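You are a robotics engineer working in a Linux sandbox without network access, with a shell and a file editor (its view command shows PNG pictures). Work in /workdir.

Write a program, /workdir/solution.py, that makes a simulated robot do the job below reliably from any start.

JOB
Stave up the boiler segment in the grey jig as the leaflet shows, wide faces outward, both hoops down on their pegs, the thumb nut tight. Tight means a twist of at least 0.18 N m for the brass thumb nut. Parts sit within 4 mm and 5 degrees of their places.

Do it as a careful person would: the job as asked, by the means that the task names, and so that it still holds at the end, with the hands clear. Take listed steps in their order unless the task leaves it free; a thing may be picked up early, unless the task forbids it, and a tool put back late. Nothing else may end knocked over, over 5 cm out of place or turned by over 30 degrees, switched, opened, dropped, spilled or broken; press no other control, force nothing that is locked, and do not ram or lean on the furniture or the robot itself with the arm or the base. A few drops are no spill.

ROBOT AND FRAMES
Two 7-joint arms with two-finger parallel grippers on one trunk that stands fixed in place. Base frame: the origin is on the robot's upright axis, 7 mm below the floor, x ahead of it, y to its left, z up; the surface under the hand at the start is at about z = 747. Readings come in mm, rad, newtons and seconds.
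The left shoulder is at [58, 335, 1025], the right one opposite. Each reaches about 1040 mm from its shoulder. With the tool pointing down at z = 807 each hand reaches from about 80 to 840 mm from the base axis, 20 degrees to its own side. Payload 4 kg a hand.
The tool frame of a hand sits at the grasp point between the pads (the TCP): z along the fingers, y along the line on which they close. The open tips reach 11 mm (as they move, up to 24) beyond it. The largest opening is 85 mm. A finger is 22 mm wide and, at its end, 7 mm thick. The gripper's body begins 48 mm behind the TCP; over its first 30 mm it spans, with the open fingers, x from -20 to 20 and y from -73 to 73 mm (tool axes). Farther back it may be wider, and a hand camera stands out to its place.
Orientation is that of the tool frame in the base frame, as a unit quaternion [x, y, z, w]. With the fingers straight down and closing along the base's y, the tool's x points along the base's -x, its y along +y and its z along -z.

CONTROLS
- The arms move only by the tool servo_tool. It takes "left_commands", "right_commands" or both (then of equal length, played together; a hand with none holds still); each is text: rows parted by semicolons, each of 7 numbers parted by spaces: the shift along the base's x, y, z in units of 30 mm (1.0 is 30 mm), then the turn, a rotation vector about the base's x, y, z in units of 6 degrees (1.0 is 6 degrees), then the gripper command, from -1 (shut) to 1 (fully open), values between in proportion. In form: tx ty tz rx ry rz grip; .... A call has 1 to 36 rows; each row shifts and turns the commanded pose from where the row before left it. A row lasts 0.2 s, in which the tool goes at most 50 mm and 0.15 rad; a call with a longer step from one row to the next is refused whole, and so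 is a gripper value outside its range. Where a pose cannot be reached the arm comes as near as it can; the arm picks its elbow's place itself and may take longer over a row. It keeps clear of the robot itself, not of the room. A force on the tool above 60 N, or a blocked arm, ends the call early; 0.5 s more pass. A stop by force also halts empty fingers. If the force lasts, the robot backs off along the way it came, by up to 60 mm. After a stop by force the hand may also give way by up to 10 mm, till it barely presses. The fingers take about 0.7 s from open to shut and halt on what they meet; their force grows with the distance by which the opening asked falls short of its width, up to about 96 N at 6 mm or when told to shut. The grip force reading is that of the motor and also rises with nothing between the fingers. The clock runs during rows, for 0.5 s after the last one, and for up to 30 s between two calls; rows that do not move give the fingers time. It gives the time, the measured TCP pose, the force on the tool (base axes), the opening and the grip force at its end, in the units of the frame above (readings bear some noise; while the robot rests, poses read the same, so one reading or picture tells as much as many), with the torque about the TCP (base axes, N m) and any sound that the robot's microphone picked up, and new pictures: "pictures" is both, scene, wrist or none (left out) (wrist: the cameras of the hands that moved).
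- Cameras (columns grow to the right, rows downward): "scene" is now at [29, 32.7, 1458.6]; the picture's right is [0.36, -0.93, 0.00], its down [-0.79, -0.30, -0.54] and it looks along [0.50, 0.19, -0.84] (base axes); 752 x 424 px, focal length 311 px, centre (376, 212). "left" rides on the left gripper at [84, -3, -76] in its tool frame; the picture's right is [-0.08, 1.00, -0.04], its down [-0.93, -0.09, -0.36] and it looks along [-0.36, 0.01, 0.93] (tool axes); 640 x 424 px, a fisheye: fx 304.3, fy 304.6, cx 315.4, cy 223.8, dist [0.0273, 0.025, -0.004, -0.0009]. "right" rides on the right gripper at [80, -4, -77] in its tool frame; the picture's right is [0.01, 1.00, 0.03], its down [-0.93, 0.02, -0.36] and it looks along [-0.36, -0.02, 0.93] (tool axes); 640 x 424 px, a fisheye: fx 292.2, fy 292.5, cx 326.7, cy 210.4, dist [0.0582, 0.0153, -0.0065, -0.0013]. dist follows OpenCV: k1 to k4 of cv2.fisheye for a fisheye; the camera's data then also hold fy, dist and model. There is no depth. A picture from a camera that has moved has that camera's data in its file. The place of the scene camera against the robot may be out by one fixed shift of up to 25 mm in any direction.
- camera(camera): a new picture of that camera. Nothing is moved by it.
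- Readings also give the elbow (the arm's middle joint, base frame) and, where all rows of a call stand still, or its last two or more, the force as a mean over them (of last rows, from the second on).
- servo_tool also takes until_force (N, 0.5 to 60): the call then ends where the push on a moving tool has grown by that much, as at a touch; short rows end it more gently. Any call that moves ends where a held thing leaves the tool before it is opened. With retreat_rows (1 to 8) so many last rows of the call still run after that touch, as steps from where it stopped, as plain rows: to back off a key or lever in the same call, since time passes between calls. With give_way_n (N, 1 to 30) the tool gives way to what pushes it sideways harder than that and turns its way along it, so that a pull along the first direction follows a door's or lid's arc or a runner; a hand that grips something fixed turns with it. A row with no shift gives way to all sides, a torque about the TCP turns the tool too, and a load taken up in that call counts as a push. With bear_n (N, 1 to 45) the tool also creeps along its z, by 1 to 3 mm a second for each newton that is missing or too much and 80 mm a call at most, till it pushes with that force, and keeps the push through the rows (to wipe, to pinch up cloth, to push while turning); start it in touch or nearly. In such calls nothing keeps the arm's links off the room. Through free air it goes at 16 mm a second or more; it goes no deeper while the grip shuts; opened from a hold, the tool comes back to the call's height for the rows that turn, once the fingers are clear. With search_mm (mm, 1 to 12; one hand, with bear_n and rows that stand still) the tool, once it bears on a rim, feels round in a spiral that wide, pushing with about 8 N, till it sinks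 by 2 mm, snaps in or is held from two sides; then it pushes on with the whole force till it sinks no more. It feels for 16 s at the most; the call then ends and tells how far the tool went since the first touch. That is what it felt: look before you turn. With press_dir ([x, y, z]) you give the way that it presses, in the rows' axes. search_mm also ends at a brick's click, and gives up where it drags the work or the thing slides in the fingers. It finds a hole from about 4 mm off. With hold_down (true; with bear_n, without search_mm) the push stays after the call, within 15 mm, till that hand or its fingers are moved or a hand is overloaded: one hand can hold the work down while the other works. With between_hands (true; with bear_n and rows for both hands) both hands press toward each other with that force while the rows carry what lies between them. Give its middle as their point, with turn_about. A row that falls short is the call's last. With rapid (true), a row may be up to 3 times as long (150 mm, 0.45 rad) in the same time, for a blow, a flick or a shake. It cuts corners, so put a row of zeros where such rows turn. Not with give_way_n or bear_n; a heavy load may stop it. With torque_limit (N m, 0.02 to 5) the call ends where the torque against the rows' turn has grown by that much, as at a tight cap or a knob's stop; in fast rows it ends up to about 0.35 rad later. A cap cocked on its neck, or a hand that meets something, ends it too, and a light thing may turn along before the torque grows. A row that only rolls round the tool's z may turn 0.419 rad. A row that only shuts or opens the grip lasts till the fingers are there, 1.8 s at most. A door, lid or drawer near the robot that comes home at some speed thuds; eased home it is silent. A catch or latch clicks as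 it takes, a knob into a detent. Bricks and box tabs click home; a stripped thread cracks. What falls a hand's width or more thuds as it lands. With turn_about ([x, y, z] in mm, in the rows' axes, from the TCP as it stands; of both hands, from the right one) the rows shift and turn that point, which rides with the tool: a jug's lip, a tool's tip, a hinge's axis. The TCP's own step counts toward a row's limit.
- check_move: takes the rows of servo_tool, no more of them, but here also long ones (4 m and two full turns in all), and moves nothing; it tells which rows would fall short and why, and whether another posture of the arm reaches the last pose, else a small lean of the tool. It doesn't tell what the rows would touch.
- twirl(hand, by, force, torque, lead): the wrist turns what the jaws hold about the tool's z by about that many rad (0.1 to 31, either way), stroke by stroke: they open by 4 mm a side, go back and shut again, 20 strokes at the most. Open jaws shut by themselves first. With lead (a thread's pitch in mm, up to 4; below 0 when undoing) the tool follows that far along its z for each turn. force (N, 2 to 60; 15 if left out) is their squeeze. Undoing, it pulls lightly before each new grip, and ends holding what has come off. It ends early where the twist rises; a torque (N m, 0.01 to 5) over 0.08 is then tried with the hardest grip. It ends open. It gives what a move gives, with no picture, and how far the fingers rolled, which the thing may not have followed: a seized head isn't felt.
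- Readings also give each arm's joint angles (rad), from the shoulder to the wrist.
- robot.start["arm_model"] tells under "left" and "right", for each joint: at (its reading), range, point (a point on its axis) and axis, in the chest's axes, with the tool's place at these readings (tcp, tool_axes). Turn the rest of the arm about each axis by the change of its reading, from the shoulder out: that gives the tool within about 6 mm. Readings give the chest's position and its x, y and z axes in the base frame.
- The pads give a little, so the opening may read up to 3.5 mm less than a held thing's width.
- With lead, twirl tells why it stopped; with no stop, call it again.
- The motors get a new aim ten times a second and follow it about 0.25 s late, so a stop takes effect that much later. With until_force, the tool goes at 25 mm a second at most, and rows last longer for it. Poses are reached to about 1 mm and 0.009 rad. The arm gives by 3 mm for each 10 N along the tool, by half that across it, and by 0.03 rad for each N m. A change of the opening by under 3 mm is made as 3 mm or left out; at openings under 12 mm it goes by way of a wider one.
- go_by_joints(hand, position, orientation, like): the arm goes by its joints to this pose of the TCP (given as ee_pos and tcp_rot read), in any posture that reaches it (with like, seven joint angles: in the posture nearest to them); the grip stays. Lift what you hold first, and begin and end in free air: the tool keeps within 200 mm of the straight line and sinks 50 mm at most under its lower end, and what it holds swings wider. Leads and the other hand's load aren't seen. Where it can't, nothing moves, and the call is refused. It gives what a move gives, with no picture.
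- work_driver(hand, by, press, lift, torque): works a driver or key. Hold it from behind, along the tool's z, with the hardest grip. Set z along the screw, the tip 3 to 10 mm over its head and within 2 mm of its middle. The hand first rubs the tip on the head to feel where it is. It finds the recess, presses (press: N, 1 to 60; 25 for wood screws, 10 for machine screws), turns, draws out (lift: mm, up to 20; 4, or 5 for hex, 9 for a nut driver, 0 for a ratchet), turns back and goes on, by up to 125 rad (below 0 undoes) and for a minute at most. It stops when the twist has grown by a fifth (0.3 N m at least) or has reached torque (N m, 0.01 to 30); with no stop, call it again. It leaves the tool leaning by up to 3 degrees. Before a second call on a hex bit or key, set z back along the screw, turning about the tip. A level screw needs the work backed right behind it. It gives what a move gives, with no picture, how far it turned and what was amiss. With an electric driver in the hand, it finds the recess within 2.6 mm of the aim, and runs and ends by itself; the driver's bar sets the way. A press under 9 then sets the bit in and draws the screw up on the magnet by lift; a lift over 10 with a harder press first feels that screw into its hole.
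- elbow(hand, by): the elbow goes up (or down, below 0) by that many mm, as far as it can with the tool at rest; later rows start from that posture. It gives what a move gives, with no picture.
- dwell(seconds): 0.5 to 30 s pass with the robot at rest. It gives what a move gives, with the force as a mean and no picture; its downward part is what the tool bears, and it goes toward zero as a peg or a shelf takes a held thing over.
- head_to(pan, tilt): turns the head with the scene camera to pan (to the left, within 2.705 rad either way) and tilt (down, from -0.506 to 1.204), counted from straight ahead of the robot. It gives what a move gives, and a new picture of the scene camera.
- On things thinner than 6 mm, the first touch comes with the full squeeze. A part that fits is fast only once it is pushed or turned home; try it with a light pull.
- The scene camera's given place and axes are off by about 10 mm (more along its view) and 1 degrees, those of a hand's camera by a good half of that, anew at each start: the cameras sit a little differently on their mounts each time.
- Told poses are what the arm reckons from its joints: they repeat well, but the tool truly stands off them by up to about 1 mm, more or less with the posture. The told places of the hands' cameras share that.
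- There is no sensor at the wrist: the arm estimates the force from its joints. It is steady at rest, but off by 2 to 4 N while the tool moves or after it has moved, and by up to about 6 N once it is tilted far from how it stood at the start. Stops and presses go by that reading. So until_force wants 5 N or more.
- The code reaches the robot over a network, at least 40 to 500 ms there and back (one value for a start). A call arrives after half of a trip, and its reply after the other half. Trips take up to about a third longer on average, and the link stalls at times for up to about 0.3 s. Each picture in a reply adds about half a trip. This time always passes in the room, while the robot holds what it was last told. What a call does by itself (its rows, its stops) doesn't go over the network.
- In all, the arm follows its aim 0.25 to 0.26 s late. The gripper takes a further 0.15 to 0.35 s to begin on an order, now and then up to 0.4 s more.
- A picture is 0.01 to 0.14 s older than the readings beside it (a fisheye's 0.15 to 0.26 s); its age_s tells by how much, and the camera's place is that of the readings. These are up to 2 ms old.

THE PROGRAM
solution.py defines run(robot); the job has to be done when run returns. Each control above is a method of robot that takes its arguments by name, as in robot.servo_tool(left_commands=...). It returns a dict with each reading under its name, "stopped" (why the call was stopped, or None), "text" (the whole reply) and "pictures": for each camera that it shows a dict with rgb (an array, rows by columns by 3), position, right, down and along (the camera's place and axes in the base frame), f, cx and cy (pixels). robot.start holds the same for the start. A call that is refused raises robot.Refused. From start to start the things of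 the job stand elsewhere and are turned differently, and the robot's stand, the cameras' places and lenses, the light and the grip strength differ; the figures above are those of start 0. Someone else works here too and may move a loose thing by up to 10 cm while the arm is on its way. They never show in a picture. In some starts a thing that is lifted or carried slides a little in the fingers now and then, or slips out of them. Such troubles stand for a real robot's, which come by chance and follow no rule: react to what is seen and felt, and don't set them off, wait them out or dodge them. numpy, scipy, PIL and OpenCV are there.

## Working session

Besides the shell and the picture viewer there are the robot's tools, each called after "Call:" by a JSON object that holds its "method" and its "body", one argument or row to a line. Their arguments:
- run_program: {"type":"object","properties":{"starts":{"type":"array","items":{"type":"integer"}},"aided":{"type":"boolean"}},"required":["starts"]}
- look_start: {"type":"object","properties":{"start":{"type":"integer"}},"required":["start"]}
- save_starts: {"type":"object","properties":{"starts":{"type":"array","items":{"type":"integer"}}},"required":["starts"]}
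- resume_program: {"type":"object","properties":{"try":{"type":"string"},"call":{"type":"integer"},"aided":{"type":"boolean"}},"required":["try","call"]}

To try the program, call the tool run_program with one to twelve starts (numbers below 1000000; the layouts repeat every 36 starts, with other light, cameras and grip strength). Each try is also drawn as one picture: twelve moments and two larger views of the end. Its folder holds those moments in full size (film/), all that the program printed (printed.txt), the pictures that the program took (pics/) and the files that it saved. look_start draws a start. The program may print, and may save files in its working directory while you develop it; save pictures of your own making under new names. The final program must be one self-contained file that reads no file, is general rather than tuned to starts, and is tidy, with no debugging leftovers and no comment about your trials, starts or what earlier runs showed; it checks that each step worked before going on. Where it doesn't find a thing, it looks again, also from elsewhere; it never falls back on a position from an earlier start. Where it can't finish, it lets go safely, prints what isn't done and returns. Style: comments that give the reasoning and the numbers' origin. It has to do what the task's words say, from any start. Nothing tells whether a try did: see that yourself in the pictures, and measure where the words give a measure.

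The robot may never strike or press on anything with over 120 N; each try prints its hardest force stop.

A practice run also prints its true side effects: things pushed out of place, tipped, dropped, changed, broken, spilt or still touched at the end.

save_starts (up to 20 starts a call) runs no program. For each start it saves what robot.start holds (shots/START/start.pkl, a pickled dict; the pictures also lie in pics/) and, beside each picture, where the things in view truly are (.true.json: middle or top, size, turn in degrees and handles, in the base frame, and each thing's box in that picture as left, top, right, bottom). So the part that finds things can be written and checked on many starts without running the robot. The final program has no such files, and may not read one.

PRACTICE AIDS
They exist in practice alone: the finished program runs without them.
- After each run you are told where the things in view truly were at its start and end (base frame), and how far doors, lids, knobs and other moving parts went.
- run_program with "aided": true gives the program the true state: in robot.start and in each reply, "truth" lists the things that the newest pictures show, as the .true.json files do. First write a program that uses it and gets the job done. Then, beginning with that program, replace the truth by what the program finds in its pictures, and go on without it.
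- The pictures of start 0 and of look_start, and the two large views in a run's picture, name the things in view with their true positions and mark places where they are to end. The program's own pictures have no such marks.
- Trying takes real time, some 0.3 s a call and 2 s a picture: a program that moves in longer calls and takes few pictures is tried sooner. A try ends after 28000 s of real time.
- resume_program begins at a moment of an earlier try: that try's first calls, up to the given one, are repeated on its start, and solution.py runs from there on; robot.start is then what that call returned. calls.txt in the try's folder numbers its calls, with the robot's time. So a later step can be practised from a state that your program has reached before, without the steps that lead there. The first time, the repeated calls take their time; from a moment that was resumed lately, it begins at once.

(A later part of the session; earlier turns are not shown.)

```bash
cd /workdir && cat src/3_arm.py && sed -n 1,185p src/4_bench.py
```

```text
# ----------------------------------------------------------------------------------------------
# Moving
# ----------------------------------------------------------------------------------------------

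DOWN = frame(np.diag([-1.0, 1.0, -1.0]))
# Link lengths from the robot's arm model. The stretched arm reaches 735 mm to the wrist.
UPPER_ARM, FOREARM, HAND = 420.8, 314.4, 309.4
REACH = 724.0
# A row may go 50 mm and 0.15 rad. Loads pass close over other things, and slower rows cut corners less.
ROW_MM, CARRY_MM, ROW_DEGREES = 45.0, 22.0, 8.3
OPEN, SHUT = 85.0, 0.0
# The joints of a parked arm with its elbow straight up, from which `Arm.posture` holds good.
PARKED_JOINTS = [-0.3, -0.1, 0.0, 1.9, 0.0, 1.35, -1.3]
# About where the camera sits in the tool frame, and a line of sight that passes the fingers.
CAMERA, FREE_SIGHT = np.array([82.0, 0, -76]), np.array([-0.21, 0, 0.98])


def pointing(yaw, lean=(0, 0, 0)):
    """The tool pointing down, turned about the upright and then leant by a rotation vector."""
    return turn(lean) @ turn(Z * yaw) @ DOWN


def yaw_and_lean(tool):
    lean = swing(-Z, tool[:3, 2])
    return bearing(-(turn(-lean) @ tool)[:3, 0]), lean


def between(start, end, part):
    return frame((turn(turn_between(start, end) * part) @ start)[:3, :3],
                 start[:3, 3] + part * (end[:3, 3] - start[:3, 3]))


def ramp(value, begin, limit):
    """A cost that is 0 before `begin`, grows to 1 at `limit` and is infinite past it."""
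    part = (value - begin) / (limit - begin)
    return np.where(part > 1, np.inf, np.maximum(part, 0) ** 2)


class Link:
    """The robot, with its newest reply."""

    def __init__(self, robot):
        self.robot, self.reply = robot, robot.start

    def call(self, control, **arguments):
        try:
            reply = getattr(self.robot, control)(**arguments)
        except self.robot.Refused as refusal:
            raise Failed(f"{control} was refused: {refusal}") from refusal
        self.reply = {**self.reply, **reply}
        return reply


class Arm:
    """One arm with its gripper and camera. Rows are steps, so it keeps track of the commanded pose."""

    def __init__(self, link, side):
        self.link, self.side = link, side
        self.outward = 1 if side == "left" else -1
        self.shoulder = np.array(link.reply["chest position"]) + (59, 335 * self.outward, 0)
        # Parked, the hand is beside the trunk and high, with the camera to the outside.
        self.home = shift(self.shoulder + (250, 80 * self.outward, 40)) @ pointing(-90 * self.outward)
        self.aim, self.opening = self.tool, min(self.width, OPEN)
        self.mount = Offset()
        self.first_view = View(link.reply["pictures"][side], self.mount, self.tool, self.width)
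        # What the hand holds, that thing's pose in the tool frame, and the opening it makes.
        self.load = self.held = self.held_width = None

    def reading(self, name):
        return np.array(self.link.reply[f"{self.side}_{name}"], float)

    @property
    def tool(self):
        return frame(Rotation.from_quat(self.reading("tcp_rot")).as_matrix(), self.reading("ee_pos"))

    @property
    def width(self):
        return float(self.reading("gripper_width"))

    @property
    def carried(self):
        return self.tool @ self.held

    def posture(self, tools):
        """For tool poses: the wrist, its distance from the shoulder, its bend and its roll.

        The arm keeps its elbow about 30 degrees outward of straight up."""
        wrists = tools[..., :3, 3] - HAND * tools[..., :3, 2]
        stretch = norm(wrists - self.shoulder)
        line, length = unit(wrists - self.shoulder), np.clip(stretch, 150, UPPER_ARM + FOREARM - 1)[..., None]
        along = (UPPER_ARM ** 2 - FOREARM ** 2 + length ** 2) / (2 * length)
        up = unit(Z - line * line[..., 2:])
        aside = (0.87 * up + 0.5 * self.outward * np.cross(up, line)) * np.sqrt(np.abs(UPPER_ARM ** 2 - along ** 2))
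        forearm = np.einsum("...i,...ij->...j", unit(line * (length - along) - aside), tools[..., :3, :3])
        bend = np.degrees(np.arccos(np.clip(forearm[..., 2], -1, 1)))
        return wrists, stretch, bend, np.degrees(np.arctan2(forearm[..., 1], forearm[..., 0]))

    def strain(self, tools):
        """How near tool poses come to the arm's limits; infinite where it cannot take them.

        The wrist bends by 117 and rolls by 175 degrees at most; the margins allow for another elbow."""
        wrists, stretch, bend, roll = self.posture(tools)
        return (ramp(stretch, 660, REACH) + ramp(stretch, 400, 310) + ramp(wrists[..., 0], 300, 190)
                + ramp(bend, 100, 113) + ramp(bend, 40, 20) + ramp(np.abs(roll), 115, 155))

    def commands(self, rows):
        text = ";".join(" ".join(f"{value:.5f}" for value in (*row, self.opening / 42.5 - 1)) for row in rows)
        return {self.side + "_commands": text}

    def follow(self, path, step=ROW_MM, rest=0, **options):
        """Goes through the tool poses at `step` mm a row, then rests for some rows.

        Returns whether the move ran to its end."""
        rows, poses = [], [self.aim]
        for goal in path:
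            start = poses[-1]
            move, twist = goal[:3, 3] - start[:3, 3], turn_between(start, goal)
            count = int(max(norm(move) / step, norm(twist) / min(ROW_DEGREES, step / 2))) + 1
            rows += [np.r_[move / 30, twist / 6] / count] * count
            poses += [between(start, goal, (index + 1) / count) for index in range(count)]
        rows += [np.zeros(6)] * rest
        poses += poses[-1:] * rest
        for first in range(0, len(rows), 36):
            reply = self.link.call("servo_tool", **self.commands(rows[first:first + 36]), **options)
            self.aim = poses[first:first + 37][-1]
            cut_short = reply["stopped"] or "the commanded pose" in reply["text"] or "out of reach" in reply["text"]
            if cut_short or "bear_n" in options:
                self._take_up_aim(reply["text"], poses[first:first + 37])
            elif norm(self.reading("contact_force")) < 5:
                # The commanded pose creeps by tenths of a mm a call, and a free tool sticks within 0.8 mm of it.
                lag = norm((self.aim - self.tool)[:3, 3])
                self.aim = between(self.tool, self.aim, min(0.5, 0.8 / (lag + 1e-6)))
            self.check_load()
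            if cut_short:
                return False
        return True

    def unwind(self):
        """Parks by way of the joints, which also puts right an arm that stands twisted."""
        self.link.call("go_by_joints", hand=self.side, position=self.home[:3, 3].tolist(), like=PARKED_JOINTS,
                       orientation=Rotation.from_matrix(self.home[:3, :3]).as_quat().tolist())
        self.aim = self.tool

    def check_load(self):
        if self.load and ("left the tool" in self.link.reply["text"] or self.width < self.held_width - 3):
            place, self.load = self.load.at(self.carried).middle, None
            # The emptied fingers go on shutting, and could take hold of the stud.
            self.grip(min(self.held_width + 6, OPEN))
            raise Lost(place)

    def _take_up_aim(self, text, poses):
        """After a touch the commanded pose stays on the rows' line; after other stops it is the measured one."""
        self.aim = self.tool
        if "on the row" in text:
            here, stops = self.tool[:3, 3], []
            for start, end in itertools.pairwise(poses):
                line = end[:3, 3] - start[:3, 3]
                stops.append(between(start, end, np.clip((here - start[:3, 3]) @ line / (line @ line + 1e-9), -1, 1)))
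            self.aim = min(stops, key=lambda stop: norm(stop[:3, 3] - here))

    def go(self, tool, step, **options):
        return self.follow([tool], step, **options)

    def nudge(self, vector, step=ROW_MM, **options):
        return self.go(shift(vector) @ self.aim, step, **options)

    def carry(self, pose, step, **options):
        """Moves the load toward a pose."""
        return self.go(pose @ inverse(self.held), step, **options)

    def grip(self, opening):
        self.opening = opening
        self.follow([], rest=1)

    def view(self):
        reply = self.link.call("camera", camera=self.side)
        self.check_load()
        return View(reply["pictures"][self.side], self.mount, self.tool, self.width)


class Bench:
    """The two arms and what they know about the things on the bench."""

    def __init__(self, robot):
        self.link = Link(robot)
        self.arms = [Arm(self.link, side) for side in ("left", "right")]
        self.jig = None
        self.things, self.fitted = [], []
        # The arm that moved last, the thing that was just searched for, and tool poses that did not work.
        self.active, self.just_found, self.shunned = None, None, []

    @property
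    def size(self):
        return self.jig.size

    @property
    def top(self):
        """The bench top under the jig: x to the right, y toward the leaflet."""
        return shift(self.jig.origin - Z * PLATE * self.size) @ turn(Z * bearing(self.jig.pose[:3, 0]))

    @property
    def level(self):
        return self.jig.origin[2] - PLATE * self.size

    def all(self, shape):
        return [thing for thing in self.things if thing.shape is shape]

    def besides(self, thing):
        return [other for other in self.things if other is not thing]

    # Free movement -----------------------------------------------------------------------------

    def clearance(self, tools, balls, ignore=()):
        """For each tool pose, the least room between these balls on the tool and the known things."""
        centres = np.einsum("nij,kj->nki", tools[:, :3, :3], balls[:, :3]) + tools[:, None, :3, 3]
        room = np.full(centres.shape[:2], 100.0)
        for thing in self.things:
            if thing not in ignore:
                near = norm(centres - thing.middle) < thing.shape.extent * thing.size + balls[:, 3] + 30
                room[near] = np.minimum(room[near], thing.distance(centres[near]))
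        return np.minimum((room - balls[:, 3]).min(1), 30)

    def trespass(self, tools, opening):
        """How far the hand reaches behind the kit, where the leaflet stands and leans back."""
        balls, tools = np.vstack([finger_balls(opening), BODY_BALLS]), inverse(self.top) @ tools
        centres = np.einsum("nij,kj->nki", tools[:, :3, :3], balls[:, :3]) + tools[:, None, :3, 3]
        return np.maximum((centres[..., 1] + balls[:, 3] - 0.25 * centres[..., 2]).max(1) - 180, 0)

    def bulk(self, arm):
        """The hand and its load as balls in the tool frame."""
        balls = [finger_balls(arm.width), finger_balls(max(arm.opening, arm.width * bool(arm.load))), BODY_BALLS]
        if arm.load:
            hull = arm.load.at(arm.held).world(arm.load.shape.hull[::2])
            balls.append(np.c_[hull, np.zeros(len(hull))])
        return np.vstack(balls)

    def route(self, arm, start, end):
        """Tool poses that go up, across and down, as low as clears everything; None if there is no such way.

        Things that can roll stay just over the bench as long as they can, so as not to fall far if they
        slip. Where the arm is too short the tool leans toward the shoulder, about its lowest point."""
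        balls = self.bulk(arm)
        # Just over the bench, the racks, the staves and the stud, and well over all.
        levels = self.level + self.size * np.array([30, 65, 112, 143, 175])
        if not arm.load or arm.load.shape.period:
            levels = levels[2:]

        def bottom(tool):
            return np.min(apply(tool, balls[:, :3])[:, 2] - balls[:, 3])

        def raised(tool, height):
            for _ in range(60):
                tool = shift(Z * max(0, height - bottom(tool))) @ tool
                centres = apply(tool, balls[:, :3])
                pivot = centres[np.argmin(centres[:, 2] - balls[:, 3])]
                wrist, stretch, _, _ = arm.posture(tool)
                if stretch < REACH + 3:
                    break
                hinge = unit(np.cross(wrist - pivot, arm.shoulder - pivot))
                tool = turn(hinge * (stretch - REACH - 2.5) / 7, pivot) @ tool
            return tool

        def climb(tool, first, last):
            return [raised(tool, level) for level in np.linspace(first, last, int(abs(last - first) / 35) + 2)[1:]]

        def lowest_level(first, last):
            for level in levels:
                ends = raised(first, level), raised(last, level)
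                if self.clearance(np.array([between(*ends, part) for part in np.linspace(0, 1, 5)]), balls).min() > 10:
                    return level
            return np.inf

        (first_yaw, first_lean), (last_yaw, last_lean) = yaw_and_lean(start), yaw_and_lean(end)
        short_way = wrap(last_yaw - first_yaw)
        line = end[:3, 3] - start[:3, 3]
        for yaw in (short_way, short_way - np.copysign(360, short_way)):
            count = int(max(norm(line) / 42, np.hypot(yaw, norm(last_lean - first_lean)) / 7.5)) + 1
            stations = [shift(start[:3, 3] + part * line)
                        @ pointing(first_yaw + part * yaw, first_lean + part * (last_lean - first_lean))
                        for part in np.linspace(0, 1, count + 1)]
            if arm.load:
                stations = [shift(Z * min(0, bottom(start) - bottom(tool))) @ tool for tool in stations]
            heights = [lowest_level(*ends) for ends in itertools.pairwise(stations)]
            if np.isfinite(heights).all():
                heights = [bottom(start), *np.minimum(np.maximum.accumulate(heights),
                                                      np.maximum.accumulate(heights[::-1])[::-1]), bottom(end)]
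                path = [start]
                for tool, (before, after) in zip(stations, itertools.pairwise(heights)):
                    path += [raised(tool, before), *climb(tool, before, after)]
                path.append(end)
                # The wrist cannot roll through its stop.
                if np.abs(np.diff(arm.posture(np.array(path))[3])).max() < 180:
                    return [b for a, b in itertools.pairwise(path) if not np.allclose(a, b, atol=1e-6)]
        return None

    def travel(self, arm, tool, opening=None):
        """Takes one hand to a pose in free air, with the other one out of the way."""
        for other in self.arms:
            if other is not arm:
                self.park(other)
        self.active = arm
        self.move(arm, tool, opening)

    def move(self, arm, tool, opening=None):
        if opening is not None:
            arm.opening = opening
        for _ in range(2):
            path = self.route(arm, arm.aim, tool)
            # The rest lets the arm settle: a picture may be a quarter of a second older than its pose.
            if path is not None and arm.follow(path, CARRY_MM if arm.load else ROW_MM, rest=3):
                return
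            self.rise_clear(arm)
            arm.unwind()
        self.shunned.append(tool)
        raise Failed(f"the {arm.side} arm does not get to where it is wanted")

    def rise_clear(self, arm, least=0):
        """Goes straight up until the hand and its load are over the stud."""
        balls = self.bulk(arm)
        short = self.jig.world(Z * STUD_TOP)[2] + 3 - np.min(apply(arm.aim, balls[:, :3])[:, 2] - balls[:, 3])
        arm.nudge(max(short, least) * Z, 12, rest=1)

    def park(self, arm):
        if norm((arm.aim - arm.home)[:3, 3]) > 20:
            self.move(arm, arm.home)

    # Looking -----------------------------------------------------------------------------------

    def viewpoint(self, target, distance, unlike):
        """The arm and tool pose that best show a point, from another side than the views in `unlike`."""
        leans = [np.zeros(3)] + [heading(way) * lean for way in range(0, 360, 45) for lean in (15, 30, 50)]
        turns = np.array([shift(target) @ pointing(yaw, lean) for yaw in range(0, 360, 30) for lean in leans])
        # The far end of the bench can be seen only from twice as far off.
        tools = np.vstack([turns @ shift(-CAMERA - times * distance * FREE_SIGHT) for times in (1, 2)])
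        tools[:, 2, 3] = np.maximum(tools[:, 2, 3], self.level + 135 * self.size)
        sights = unit(tools[:, :3] @ np.r_[CAMERA, 1] - target)
        room = self.clearance(tools, np.vstack([finger_balls(OPEN), finger_balls(20), BODY_BALLS]))
        costs = (ramp(room, 25, 15) + self.trespass(tools, OPEN) / 5 + 4 * (1 - sights[:, 2])
                 + 5 * (tools[:, 2, 2] > -0.8) + np.repeat((0, 8), len(turns)))
        for view in unlike:
            costs += 3 * np.exp(-(norm(sights - unit(view.eye - target)) / 0.45) ** 2)
        options = []
        for arm in self.arms:
            effort = np.abs(arm.posture(tools)[3] - arm.posture(arm.aim)[3]) / 200
            total = costs + arm.strain(tools) + effort + norm(tools[:, :3, 3] - arm.aim[:3, 3]) / 600
            options.append((total.min(), arm, tools[total.argmin()]))
        cost, arm, tool = min(options, key=lambda option: option[0])
        if not np.isfinite(cost):
            raise Failed("no hand can look at a place on the bench")
        return arm, tool

    def look_at(self, target, distance, unlike=()):
        arm, tool = self.viewpoint(target, distance, unlike)
        # The fingers open only once they are up, where they cannot sweep anything over.
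        self.travel(arm, tool)
        if arm.opening < OPEN:
            arm.grip(OPEN)
        return self.aligned_view(arm)

    def aligned_view(self, arm):
        """A picture whose pose is corrected by the jig, as far as it shows, for the arm's error in this posture."""
        view, loads = arm.view(), [arm.load.at(arm.carried)] if arm.load else []
        fit([self.jig], [view], [Freedom(view.drift, 0.6, 0.06)], self.things + loads)
        return view
```

```bash
cd /workdir && cat src/6_hand.py
```

```text
# ----------------------------------------------------------------------------------------------
# Handling
# ----------------------------------------------------------------------------------------------

class Grip:
    """A way to hold a thing: the tool's pose in the thing's frame, and the width between the pads.

    `tips` is the pose of the middle between the fingertips. A `shallow` grip has only a few mm to hold
    on to: the pads go down until they bear, and squeeze with a third of their force so as not to ride up."""

    def __init__(self, tips, width, cost, shallow=False):
        self.tips, self.width, self.cost, self.shallow = tips, width, cost, shallow
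        self.pose = tips @ shift(-Z * fingertip(width))
        self.opening, self.closing = (width + 10, width - 5) if shallow else (min(width + 16, OPEN), SHUT)

    def moved(self, pose):
        return Grip(pose @ self.tips, self.width, self.cost, self.shallow)


def tilted_tips(x, floor, tilt):
    """Fingertips that close along y with their lower corner at the height `floor`, either way round.

    A tilt takes the wrist toward x, which lengthens the arm's reach by 5 mm a degree."""
    place = shift((x, 0, floor + PAD * abs(np.sin(np.radians(tilt)))))
    return [place @ pointing(yaw, Y * tilt) for yaw in (0, 180)]


def round_grips(radius, floor, tilts, yaws=range(0, 360, 30)):
    """Grips across a cylinder. When tilted, the pads' low corner is kept near the line of contact,
    and their other corner within the cylinder's side, on which it may lie."""
    return [Grip(turn(Z * yaw) @ tips, 2 * radius, min(tilt / 40, 1) ** 2) for yaw in yaws for tilt in tilts
            for tips in tilted_tips(-min(6, tilt / 5, radius - 9), floor, tilt)[:1 + (tilt != 0)]]


def face_grips(size, last=False):
    """Grips on the top of a stave's faces.

    A pad is wider than the inner face, so it is kept off the x side, where the neighbour already
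    stands. The last stave has neighbours on both sides and is held in the middle, by less of its top."""
    grips = []
    for tilt in range(-24, 25, 6) if last else range(-40, 41, 8):
        cosine, sine = np.cos(np.radians(tilt)), np.sin(np.radians(tilt))
        depth = 10 if last else 16
        sides = -depth * sine + np.array([-PAD, PAD]) * cosine
        low, high = min(sides[0], -PAD / cosine), max(sides[1], PAD / cosine)
        aside = -(low + high) / 2 if last else 8.5 * size - high
        floor = STAVE.height * size - depth * cosine - PAD * abs(sine)
        grips += [Grip(tips, 4.76 * size, (tilt / (14 if last else 25)) ** 2)
                  for tips in tilted_tips(aside - depth * sine, floor, tilt)]
    return grips


def edge_grips(size):
    """Grips on a fallen stave's edges, with the pads reaching just as far as the face on which it lies.

    With the camera on the side of the held end, it looks along the stave and sees best how it leans."""
    return [Grip(turn(Z * yaw) @ tips, 22.5 * size, ((floor - 45) / 25) ** 2 + 0.5 * (tips[0, 0] > 0), True)
            for yaw in (90, -90) for floor in (25, 45, 60) for tilt in (20, 32, 45, 58, 70, 88)
            for tips in tilted_tips(PAD * np.cos(np.radians(tilt)) - 2.5 * size, floor * size, tilt)]


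def lug_grips(size, tilts=(0, 10, 20, 30, 40), yaws=(0, 180)):
    """Grips across either lug of a hoop, 2.5 mm clear of its wall and with the wrist outward.

    With the camera on the outer side the fingers hide most of the hoop."""
    return [Grip(turn(Z * yaw) @ tips, LUG * size, (tilt / 40) ** 2 + 0.8 * (tips[0, 0] > 0))
            for yaw in yaws for tilt in tilts
            for tips in tilted_tips(50.4 * size + PAD + 2.5 - tilt / (15 if tilt > 0 else 4), 1.5, tilt)]


def wall_grips(size):
    """Grips on a hoop's wall, good only for moving it about the bench."""
    return [Grip(turn(Z * yaw) @ shift(Y * 47.3 * size) @ tips, 6.2 * size, 0.5 + (tilt / 40) ** 2)
            for yaw in (-30, 0, 30, 150, 180, 210) for tilt in (-45, -30, 0, 30, 45)
            for tips in tilted_tips(-tilt / 6, 1.5, tilt)]


def moving_grips(thing):
    """Every grip that will do for moving a thing about the bench or for turning it over."""
    size, shape = thing.size, thing.shape
    tilts, yaws = range(0, 46 if thing.stands else 91, 15), [*range(0, 360, 30), -14, 14, 166, 194]
    if shape is STAVE:
        grips = face_grips(size) + edge_grips(size) * (not thing.stands)
    elif shape is HOOP:
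        grips = lug_grips(size, range(-30, 51, 10)) + wall_grips(size)
    else:
        floor = {FORMER: DISC_TOP * size + 1.7, SLEEVE: SLEEVE.height * size - 22, NUT: 2}[shape]
        grips = round_grips(shape.solids[-1].radius * size, floor, tilts, yaws)
    # A former that lies on its boss can be taken only by its disc.
    underside = round_grips(FORMER.solids[0].radius * size, 8, tilts, yaws) if shape is FORMER else grips
    return grips + [grip.moved(thing.end_for_end) for grip in underside]


def upright(pose):
    return frame((turn(swing(pose[:3, 2], Z)) @ pose)[:3, :3], pose[:3, 3])


class Errand:
    """Where a thing is wanted: held by one of the grips, `rise` over one of the goals.

    `tolls` are the goals' own costs."""

    def __init__(self, grips, goals, rise, tolls=0):
        self.grips, self.goals, self.rise = grips, np.reshape(goals, (-1, 4, 4)), rise
        self.tolls = np.broadcast_to(tolls, len(goals))


class Plan:
    """Which arm takes a thing, by which grip, to which pose."""

    def __init__(self, cost=np.inf, arm=None, grip=None, goal=None):
        self.cost, self.arm, self.grip, self.goal = cost, arm, grip, goal


class Hands(Eyes):
    """Picks things up, and brings them to where they can be taken in the way a step needs."""

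    # Planning ----------------------------------------------------------------------------------

    def awkwardness(self, arm, tools, opening, rise, thing, pads):
        """The cost of tool poses that the hand must also be able to leave straight up by `rise`."""
        fingers = finger_balls(opening)
        links = np.vstack([fingers[fingers[:, 3] > 5], BODY_BALLS])

        def over_bench(balls):
            return (tools[:, 2, :3] @ balls[:, :3].T - balls[:, 3]).min(1) + tools[:, 2, 3] - self.level

        costs = (arm.strain(tools) + arm.strain(shift(Z * rise) @ tools) + 4 * ramp(-tools[:, 2, 2], 0.75, 0.3)
                 + ramp(np.abs(tools[:, 2, 1]), 0, 0.6)
                 + ramp(over_bench(links), 12, 4) + ramp(over_bench(fingers), 0, -2.5))
        for tool in self.shunned:
            aside = norm((tools - tool)[:, :2, 3]) / 15 + norm((tools - tool)[:, :3, :3]).sum(1) / 0.6
            costs += 8 * np.exp(-aside ** 2)
        possible = np.isfinite(costs)
        tools = tools[possible]
        # The pads may come right down on what the thing lies on.
        room = (self.clearance(shift(3 * Z) @ tools, np.vstack([fingers, BODY_BALLS]), [thing]) if pads
                else self.clearance(tools, links, [thing]))
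        costs[possible] += 2 * ramp(room, 10, 0.5) + self.trespass(tools, opening) / 8
        return costs

    def plan(self, thing, errand, pose=None):
        """The easiest way to do the errand from the thing's pose or another one; its cost may be infinite."""
        best = Plan()
        for arm, opening in itertools.product(self.arms, sorted({grip.opening for grip in errand.grips})):
            grips = [grip for grip in errand.grips if grip.opening == opening]
            holds = np.array([grip.pose for grip in grips])
            picks = (thing.pose if pose is None else pose) @ holds
            first = self.awkwardness(arm, picks, opening, 40, thing, True) + [grip.cost for grip in grips]
            usable = np.flatnonzero(np.isfinite(first))
            places = errand.goals[:, None] @ holds[usable]
            if places.size:
                second = self.awkwardness(arm, places.reshape(-1, 4, 4), opening - 6, errand.rise, thing, False)
                rolling = np.abs(arm.posture(places)[3] - arm.posture(picks[usable])[3]) / 400
                costs = (first[usable] + second.reshape(rolling.shape) + rolling + errand.tolls[:, None]
                         + 0.4 * (arm is not self.active))
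                goal, grip = np.unravel_index(costs.argmin(), costs.shape)
                if costs.min() < best.cost:
                    best = Plan(costs.min(), arm, grips[usable[grip]], errand.goals[goal])
        return best

    def stops(self, thing, attitude):
        """Poses for a thing in this attitude on free parts of the bench, in front of the kit or behind it."""
        pose = thing.resting(attitude)
        spots = apply(self.top, [(x, y, 0) for y in (-135, 125) for x in range(-200, 201, 50)])
        room = np.min([other.distance(spots + 5 * Z) for other in self.besides(thing)], axis=0)
        spots = spots[room > min(30 + 0.7 * norm(thing.at(pose).hull[:, :2]).max(), room.max() - 3)]
        yaws = range(0, 360, 30 if thing.shape.period or not thing.at(pose).stands else 360)
        return [shift(spot) @ turn(Z * yaw) @ pose for spot in spots for yaw in yaws]

    def relay(self, thing, errand, attitude):
        """The errand of setting a thing down in this attitude where the given errand can be done from."""
        alike = [turn(Z * spin) for spin in range(0, 360, 360 if thing.shape.period else 30)]
        if thing.shape in REVERSIBLE and not thing.stands:
            alike += [pose @ thing.end_for_end for pose in alike]
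        onward = [(self.plan(thing, errand, stop).cost, stop) for stop in self.stops(thing, attitude)]
        options = [(cost, stop @ pose) for cost, stop in onward if np.isfinite(cost) for pose in alike]
        return Errand(moving_grips(thing), [goal for _, goal in options], 30, [cost for cost, _ in options])

    def pressing_poses(self, arm, point, rise, thing):
        """The costs and poses of the shut hand with the lowest edge of its tips on a point, best first."""
        leans = [np.zeros(3)] + [heading(way) * lean for way in range(0, 360, 45) for lean in (12, 24, 36)]
        corners = np.c_[rectangle(PAD, 7), [fingertip(SHUT)] * 4]
        tools = []
        for yaw, lean in itertools.product(range(0, 360, 30), leans):
            tool = frame(self.top[:3, :3]) @ turn(Z * yaw) @ pointing(0, lean)
            tips = apply(tool, corners)
            tools.append(shift(point - tips[tips[:, 2] < tips[:, 2].min() + 0.1].mean(0)) @ tool)
        tools = np.array(tools)
        costs = self.awkwardness(arm, tools, SHUT, rise, thing, True) + 5 * (1 + tools[:, 2, 2])
        best = np.argsort(costs)[:80]
        return costs[best], tools[best]

    def roominess(self, thing, vector):
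        """How much room a thing would have after a shift, less what it strays toward the bench's edges."""
        rim, middle = thing.hull[thing.hull[:, 2] > thing.middle[2] - 1] + vector + Z, thing.middle + vector
        gaps = np.min([other.distance(rim) for other in self.besides(thing)], axis=0)
        astray = np.maximum(np.r_[np.abs(apply(inverse(self.top), middle)[:2]), norm(middle[:2])] - (240, 150, 680), 0)
        return np.minimum(gaps, 15).mean() + 3 * min(gaps.min(), 2) - astray.sum() / 5

    def shoves(self, thing):
        """Ways to shift a thing by 45 mm: the cost, the arm, the pose in which its tips touch down, and their stroke.

        They push from behind. Pressing on its top takes no room, but they may slip there."""
        column = thing.middle + Z * np.arange(0, thing.shape.extent, 0.5)[:, None]
        inside = column[thing.distance(column) < 0]
        top = inside[-1] if len(inside) else max(thing.hull, key=lambda point: point[2])
        for way in map(heading, range(0, 360, 15)):
            room = np.mean([self.roominess(thing, way * far) for far in range(5, 50, 5)])
            line = thing.middle - way * np.arange(110)[:, None]
            behind = np.r_[line[thing.distance(line) < 15][-1, :2], thing.hull[:, 2].min()]
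            for arm, (point, stroke, under) in itertools.product(
                    self.arms, ((behind, 60 * way + Z / 2, None), (top, 45 * way - 3 * Z, thing))):
                costs, tools = self.pressing_poses(arm, point, 30, under)
                for part in (0.5, 1):
                    costs += self.awkwardness(arm, shift(stroke * (part, part, 0)) @ tools, SHUT, 30, thing, True) / 2
                # Tips that trail behind the wrist would ride up on the thing.
                costs += 8 if under else 20 * np.maximum(-tools[:, :3, 2] @ way, 0)
                yield costs.min() - room, arm, tools[costs.argmin()], stroke

    # Acting ------------------------------------------------------------------------------------

    def pick(self, thing, plan):
        """Looks at the thing once more from just above, grips it and lifts it clear."""
        arm, grip = plan.arm, plan.grip

        def grasp(above=0):
            # A stave may lean in its slot; the pads right it about its foot.
            tool = (upright(thing.pose) if angle(thing.axis, Z) < 4 else thing.pose) @ grip.pose
            return shift(above * unit(Z - tool[2, 1] * tool[:3, 1])) @ tool

        ready = grasp(40)
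        self.travel(arm, ready, grip.opening)
        if not self.confirm(thing, arm.view()) and thing is not self.just_found:
            raise Lost(thing.middle)
        self.just_found = None
        arm.go(grasp(30), 12)
        if arm.go(grasp(6 * grip.shallow), 5, until_force=9) and grip.shallow:
            arm.go(grasp(-6), 1.5, until_force=7)
        if arm.tool[2, 3] < grasp()[2, 3] + 3:
            arm.grip(grip.closing)
        if abs(arm.width - grip.width) > 3 or arm.opening != grip.closing:
            self.shunned.append(grasp())
            arm.grip(grip.opening)
            arm.go(ready, 20)
            raise Lost(thing.middle)
        miss = apply(inverse(grasp()), arm.tool[:3, 3]) * (1, 0, 1)
        arm.load, arm.held, arm.held_width = thing, inverse(grip.pose @ shift(miss)), arm.width
        self.things = self.besides(thing)
        if not arm.nudge(20 * Z, 10):
            self.release(arm, 12, thing.pose)
            raise Failed(f"a {thing.shape.name} is stuck")

    def reach_round(self, thing, errand):
        """Brings the open fingers round a thing that is already at its goal, and returns that arm."""
        plan = self.plan(thing, errand)
        if not plan.arm:
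            raise Failed(f"no hand can take hold of a {thing.shape.name} in the jig")
        self.travel(plan.arm, shift(errand.rise * Z) @ thing.pose @ plan.grip.pose, plan.grip.opening)
        plan.arm.go(thing.pose @ plan.grip.pose, 5, until_force=9)
        return plan.arm

    def measure_load(self, arm):
        """Measures the held thing against the jig in one picture, so that the arm's own error drops out."""
        view, load = self.aligned_view(arm), arm.load
        tool = view.pose @ inverse(view.told @ view.mount.pose) @ arm.tool
        pads = tool @ shift(Z * (fingertip(arm.width) - 7))

        def fitted(slide, doubt):
            guess = load.at(pads @ slide @ inverse(pads) @ tool @ arm.held)
            turns = 0.2, 0.7 * doubt, 0.2 * bool(load.shape.period)
            fit([guess], [view], [Freedom(guess, (doubt, 0.4, doubt), turns, pads)], self.things)
            _, _, misses, weights = view.match(guess, self.things, 1.5)
            guess.support = weights @ np.exp(-misses ** 2) / (len(misses) + 25)
            return guess

        # A stave between the pads is seen edge on, which tells next to nothing about a slide.
        edge_on = load.shape is STAVE and arm.width < 10
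        best = fitted(np.eye(4), 0.2 if edge_on else 1)
        if not edge_on:
            slides = itertools.product((-4, 0, 4), (-4, 0, 4, 8, 12), (-6, 0, 6))
            slid = max((fitted(shift((x, 0, z)) @ turn(Y * pitch), 3) for x, z, pitch in slides),
                       key=lambda guess: guess.support)
            # It is believed to have slid or swung only if that fits better than chance can make it.
            if slid.support > best.support + 0.12:
                best = slid
        load.pose, load.support = best.pose, best.support
        arm.held = inverse(arm.tool) @ load.pose

    def release(self, arm, spare, pose):
        """Opens a little and rises; the thing is taken to be left in this pose."""
        thing, arm.load = arm.load, None
        thing.pose = pose
        self.things.append(thing)
        arm.grip(min(arm.width + spare, OPEN))
        self.rise_clear(arm, 45)

    def set_down(self, arm, goal):
        thing = arm.load
        self.travel(arm, shift(26 * Z) @ goal @ inverse(arm.held))
        self.measure_load(arm)
        arm.carry(shift(18 * Z) @ goal, 8)
        if not arm.carry(shift(-5 * Z) @ goal, 1.5, until_force=6):
            # An arm that still presses would spring when the fingers open.
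            arm.go(arm.tool, 2)
        if thing.shape is STAVE:
            # It topples at 3 degrees, so the pads stay close beside it until it has settled.
            arm.grip(arm.width + 3.5)
        self.release(arm, 14, goal @ thing.end_for_end if goal[2, 2] < -0.5 and thing.shape in REVERSIBLE else goal)
        if thing.shape is STAVE or not thing.stands:
            self.look_over(thing)

    def lay_aside(self, arm):
        """Sets a load down wherever that can be done; failing that, lowers it where it is until it rests."""
        try:
            stops = np.array([stop for tilt in (0, 180) for stop in self.stops(arm.load, turn(Y * tilt))])
            costs = self.awkwardness(arm, stops @ inverse(arm.held), arm.width + 14, 30, arm.load, False)
            if np.isfinite(costs.min()):
                self.set_down(arm, stops[costs.argmin()])
        except Failed as failure:
            print(f"Setting the load down on the spot, since {failure}.")
        if arm.load:
            arm.nudge(Z * (self.level - arm.tool[2, 3]), 5, until_force=6)
            self.release(arm, 14, arm.carried)

    def stand_back(self):
        """Puts down whatever is still held and takes both hands clear of the bench."""
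        for arm in self.arms if self.things else ():
            try:
                if arm.load:
                    with contextlib.suppress(Lost):
                        self.lay_aside(arm)
                self.park(arm)
            except Failed as failure:
                print(f"The {arm.side} hand stays where it is, since {failure}.")

    def shove(self, thing):
        """Pushes a thing that no grip can take to where it has more room, with the shut tips."""
        cost, arm, tool, stroke = min(self.shoves(thing), key=lambda option: option[0])
        if not np.isfinite(cost):
            raise Failed(f"no hand can get at a {thing.shape.name} where it lies")
        self.shunned.append(tool)
        self.travel(arm, shift(15 * Z) @ tool, SHUT)
        arm.go(shift(-4 * Z) @ tool, 2, until_force=6)
        arm.nudge(stroke * Z, 3)
        arm.nudge(stroke * (1, 1, 0), 5, until_force=14)
        raise Lost(thing.middle + stroke)

    def together(self, vector, **options):
        """Shifts both hands alike, by 5 mm a row."""
        count = int(norm(vector) / 5) + 1
        rows = [np.r_[vector / 30 / count, 0, 0, 0]] * count + [np.zeros(6)]
        left, right = self.arms
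        self.link.call("servo_tool", **left.commands(rows), **right.commands(rows), **options)
        left.aim, right.aim = left.tool, right.tool

    def next_move(self, things, errand):
        """The first of these things that a hand can take, the plan for it, and whether that does the errand.

        If it cannot be done at once, the thing is first stood elsewhere. A hand turns a thing by a quarter
        turn at the most, so it may have to be laid on its side before that."""
        for thing in things:
            side = turn(X * np.copysign(90, thing.pose[2, 1]) if thing.shape is STAVE else Y * 90)
            stage, attitudes = errand, [np.eye(4)] + [side] * (thing.shape is not HOOP and not thing.stands)
            while not (plan := self.plan(thing, stage)).arm and attitudes:
                stage = self.relay(thing, stage, attitudes.pop(0))
            if plan.arm:
                return thing, plan, stage is errand
        return things[0], None, False
```

```bash
cd /workdir && ls runs/030_start56 runs/030_start56/film; sed -n 403,505p runs/030_start56/calls.txt | cut -c1-200 | head -20; ls runs/030_start56/pics | tail -60 | tr '\n' ' '
```

```text
runs/030_start56:
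calls.txt
film
film.png
log.txt
meta.pkl
pics
printed.txt
solution.py
states.pkl

runs/030_start56/film:
00_0s.png
01_49s.png
02_105s.png
03_181s.png
04_252s.png
05_361s.png
06_510s.png
07_701s.png
08_934s.png
09_1159s.png
10_1381s.png
11_1567s.png
403 844.4 s servo_tool
404 844.6 s camera
405 851.6 s servo_tool
406 851.9 s camera
407 853.0 s servo_tool
408 854.9 s servo_tool
409 857.1 s servo_tool
410 858.5 s servo_tool
411 861.2 s servo_tool
412 862.7 s servo_tool
413 865.4 s servo_tool
414 867.5 s servo_tool
415 869.4 s servo_tool
416 869.6 s camera
417 873.2 s servo_tool
418 873.5 s camera
419 878.5 s servo_tool
420 878.7 s camera
421 881.7 s servo_tool
422 881.9 s camera
468_left.json 468_left.png 470_left.json 470_left.png 472_left.json 472_left.png 474_left.json 474_left.png 476_left.json 476_left.png 478_left.json 478_left.png 480_left.json 480_left.png 482_left.json 482_left.png 487_right.json 487_right.png 495_right.json 495_right.png 497_right.json 497_right.png 499_right.json 499_right.png 501_right.json 501_right.png 503_right.json 503_right.png 505_right.json 505_right.png 508_right.json 508_right.png 510_right.json 510_right.png 512_right.json 512_right.png 515_left.json 515_left.png 518_right.json 518_right.png 527_right.json 527_right.png 529_right.json 529_right.png 531_right.json 531_right.png 533_right.json 533_right.png 535_right.json 535_right.png 537_right.json 537_right.png 539_right.json 539_right.png 541_right.json 541_right.png 543_right.json 543_right.png 546_left.json 546_left.png 
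```

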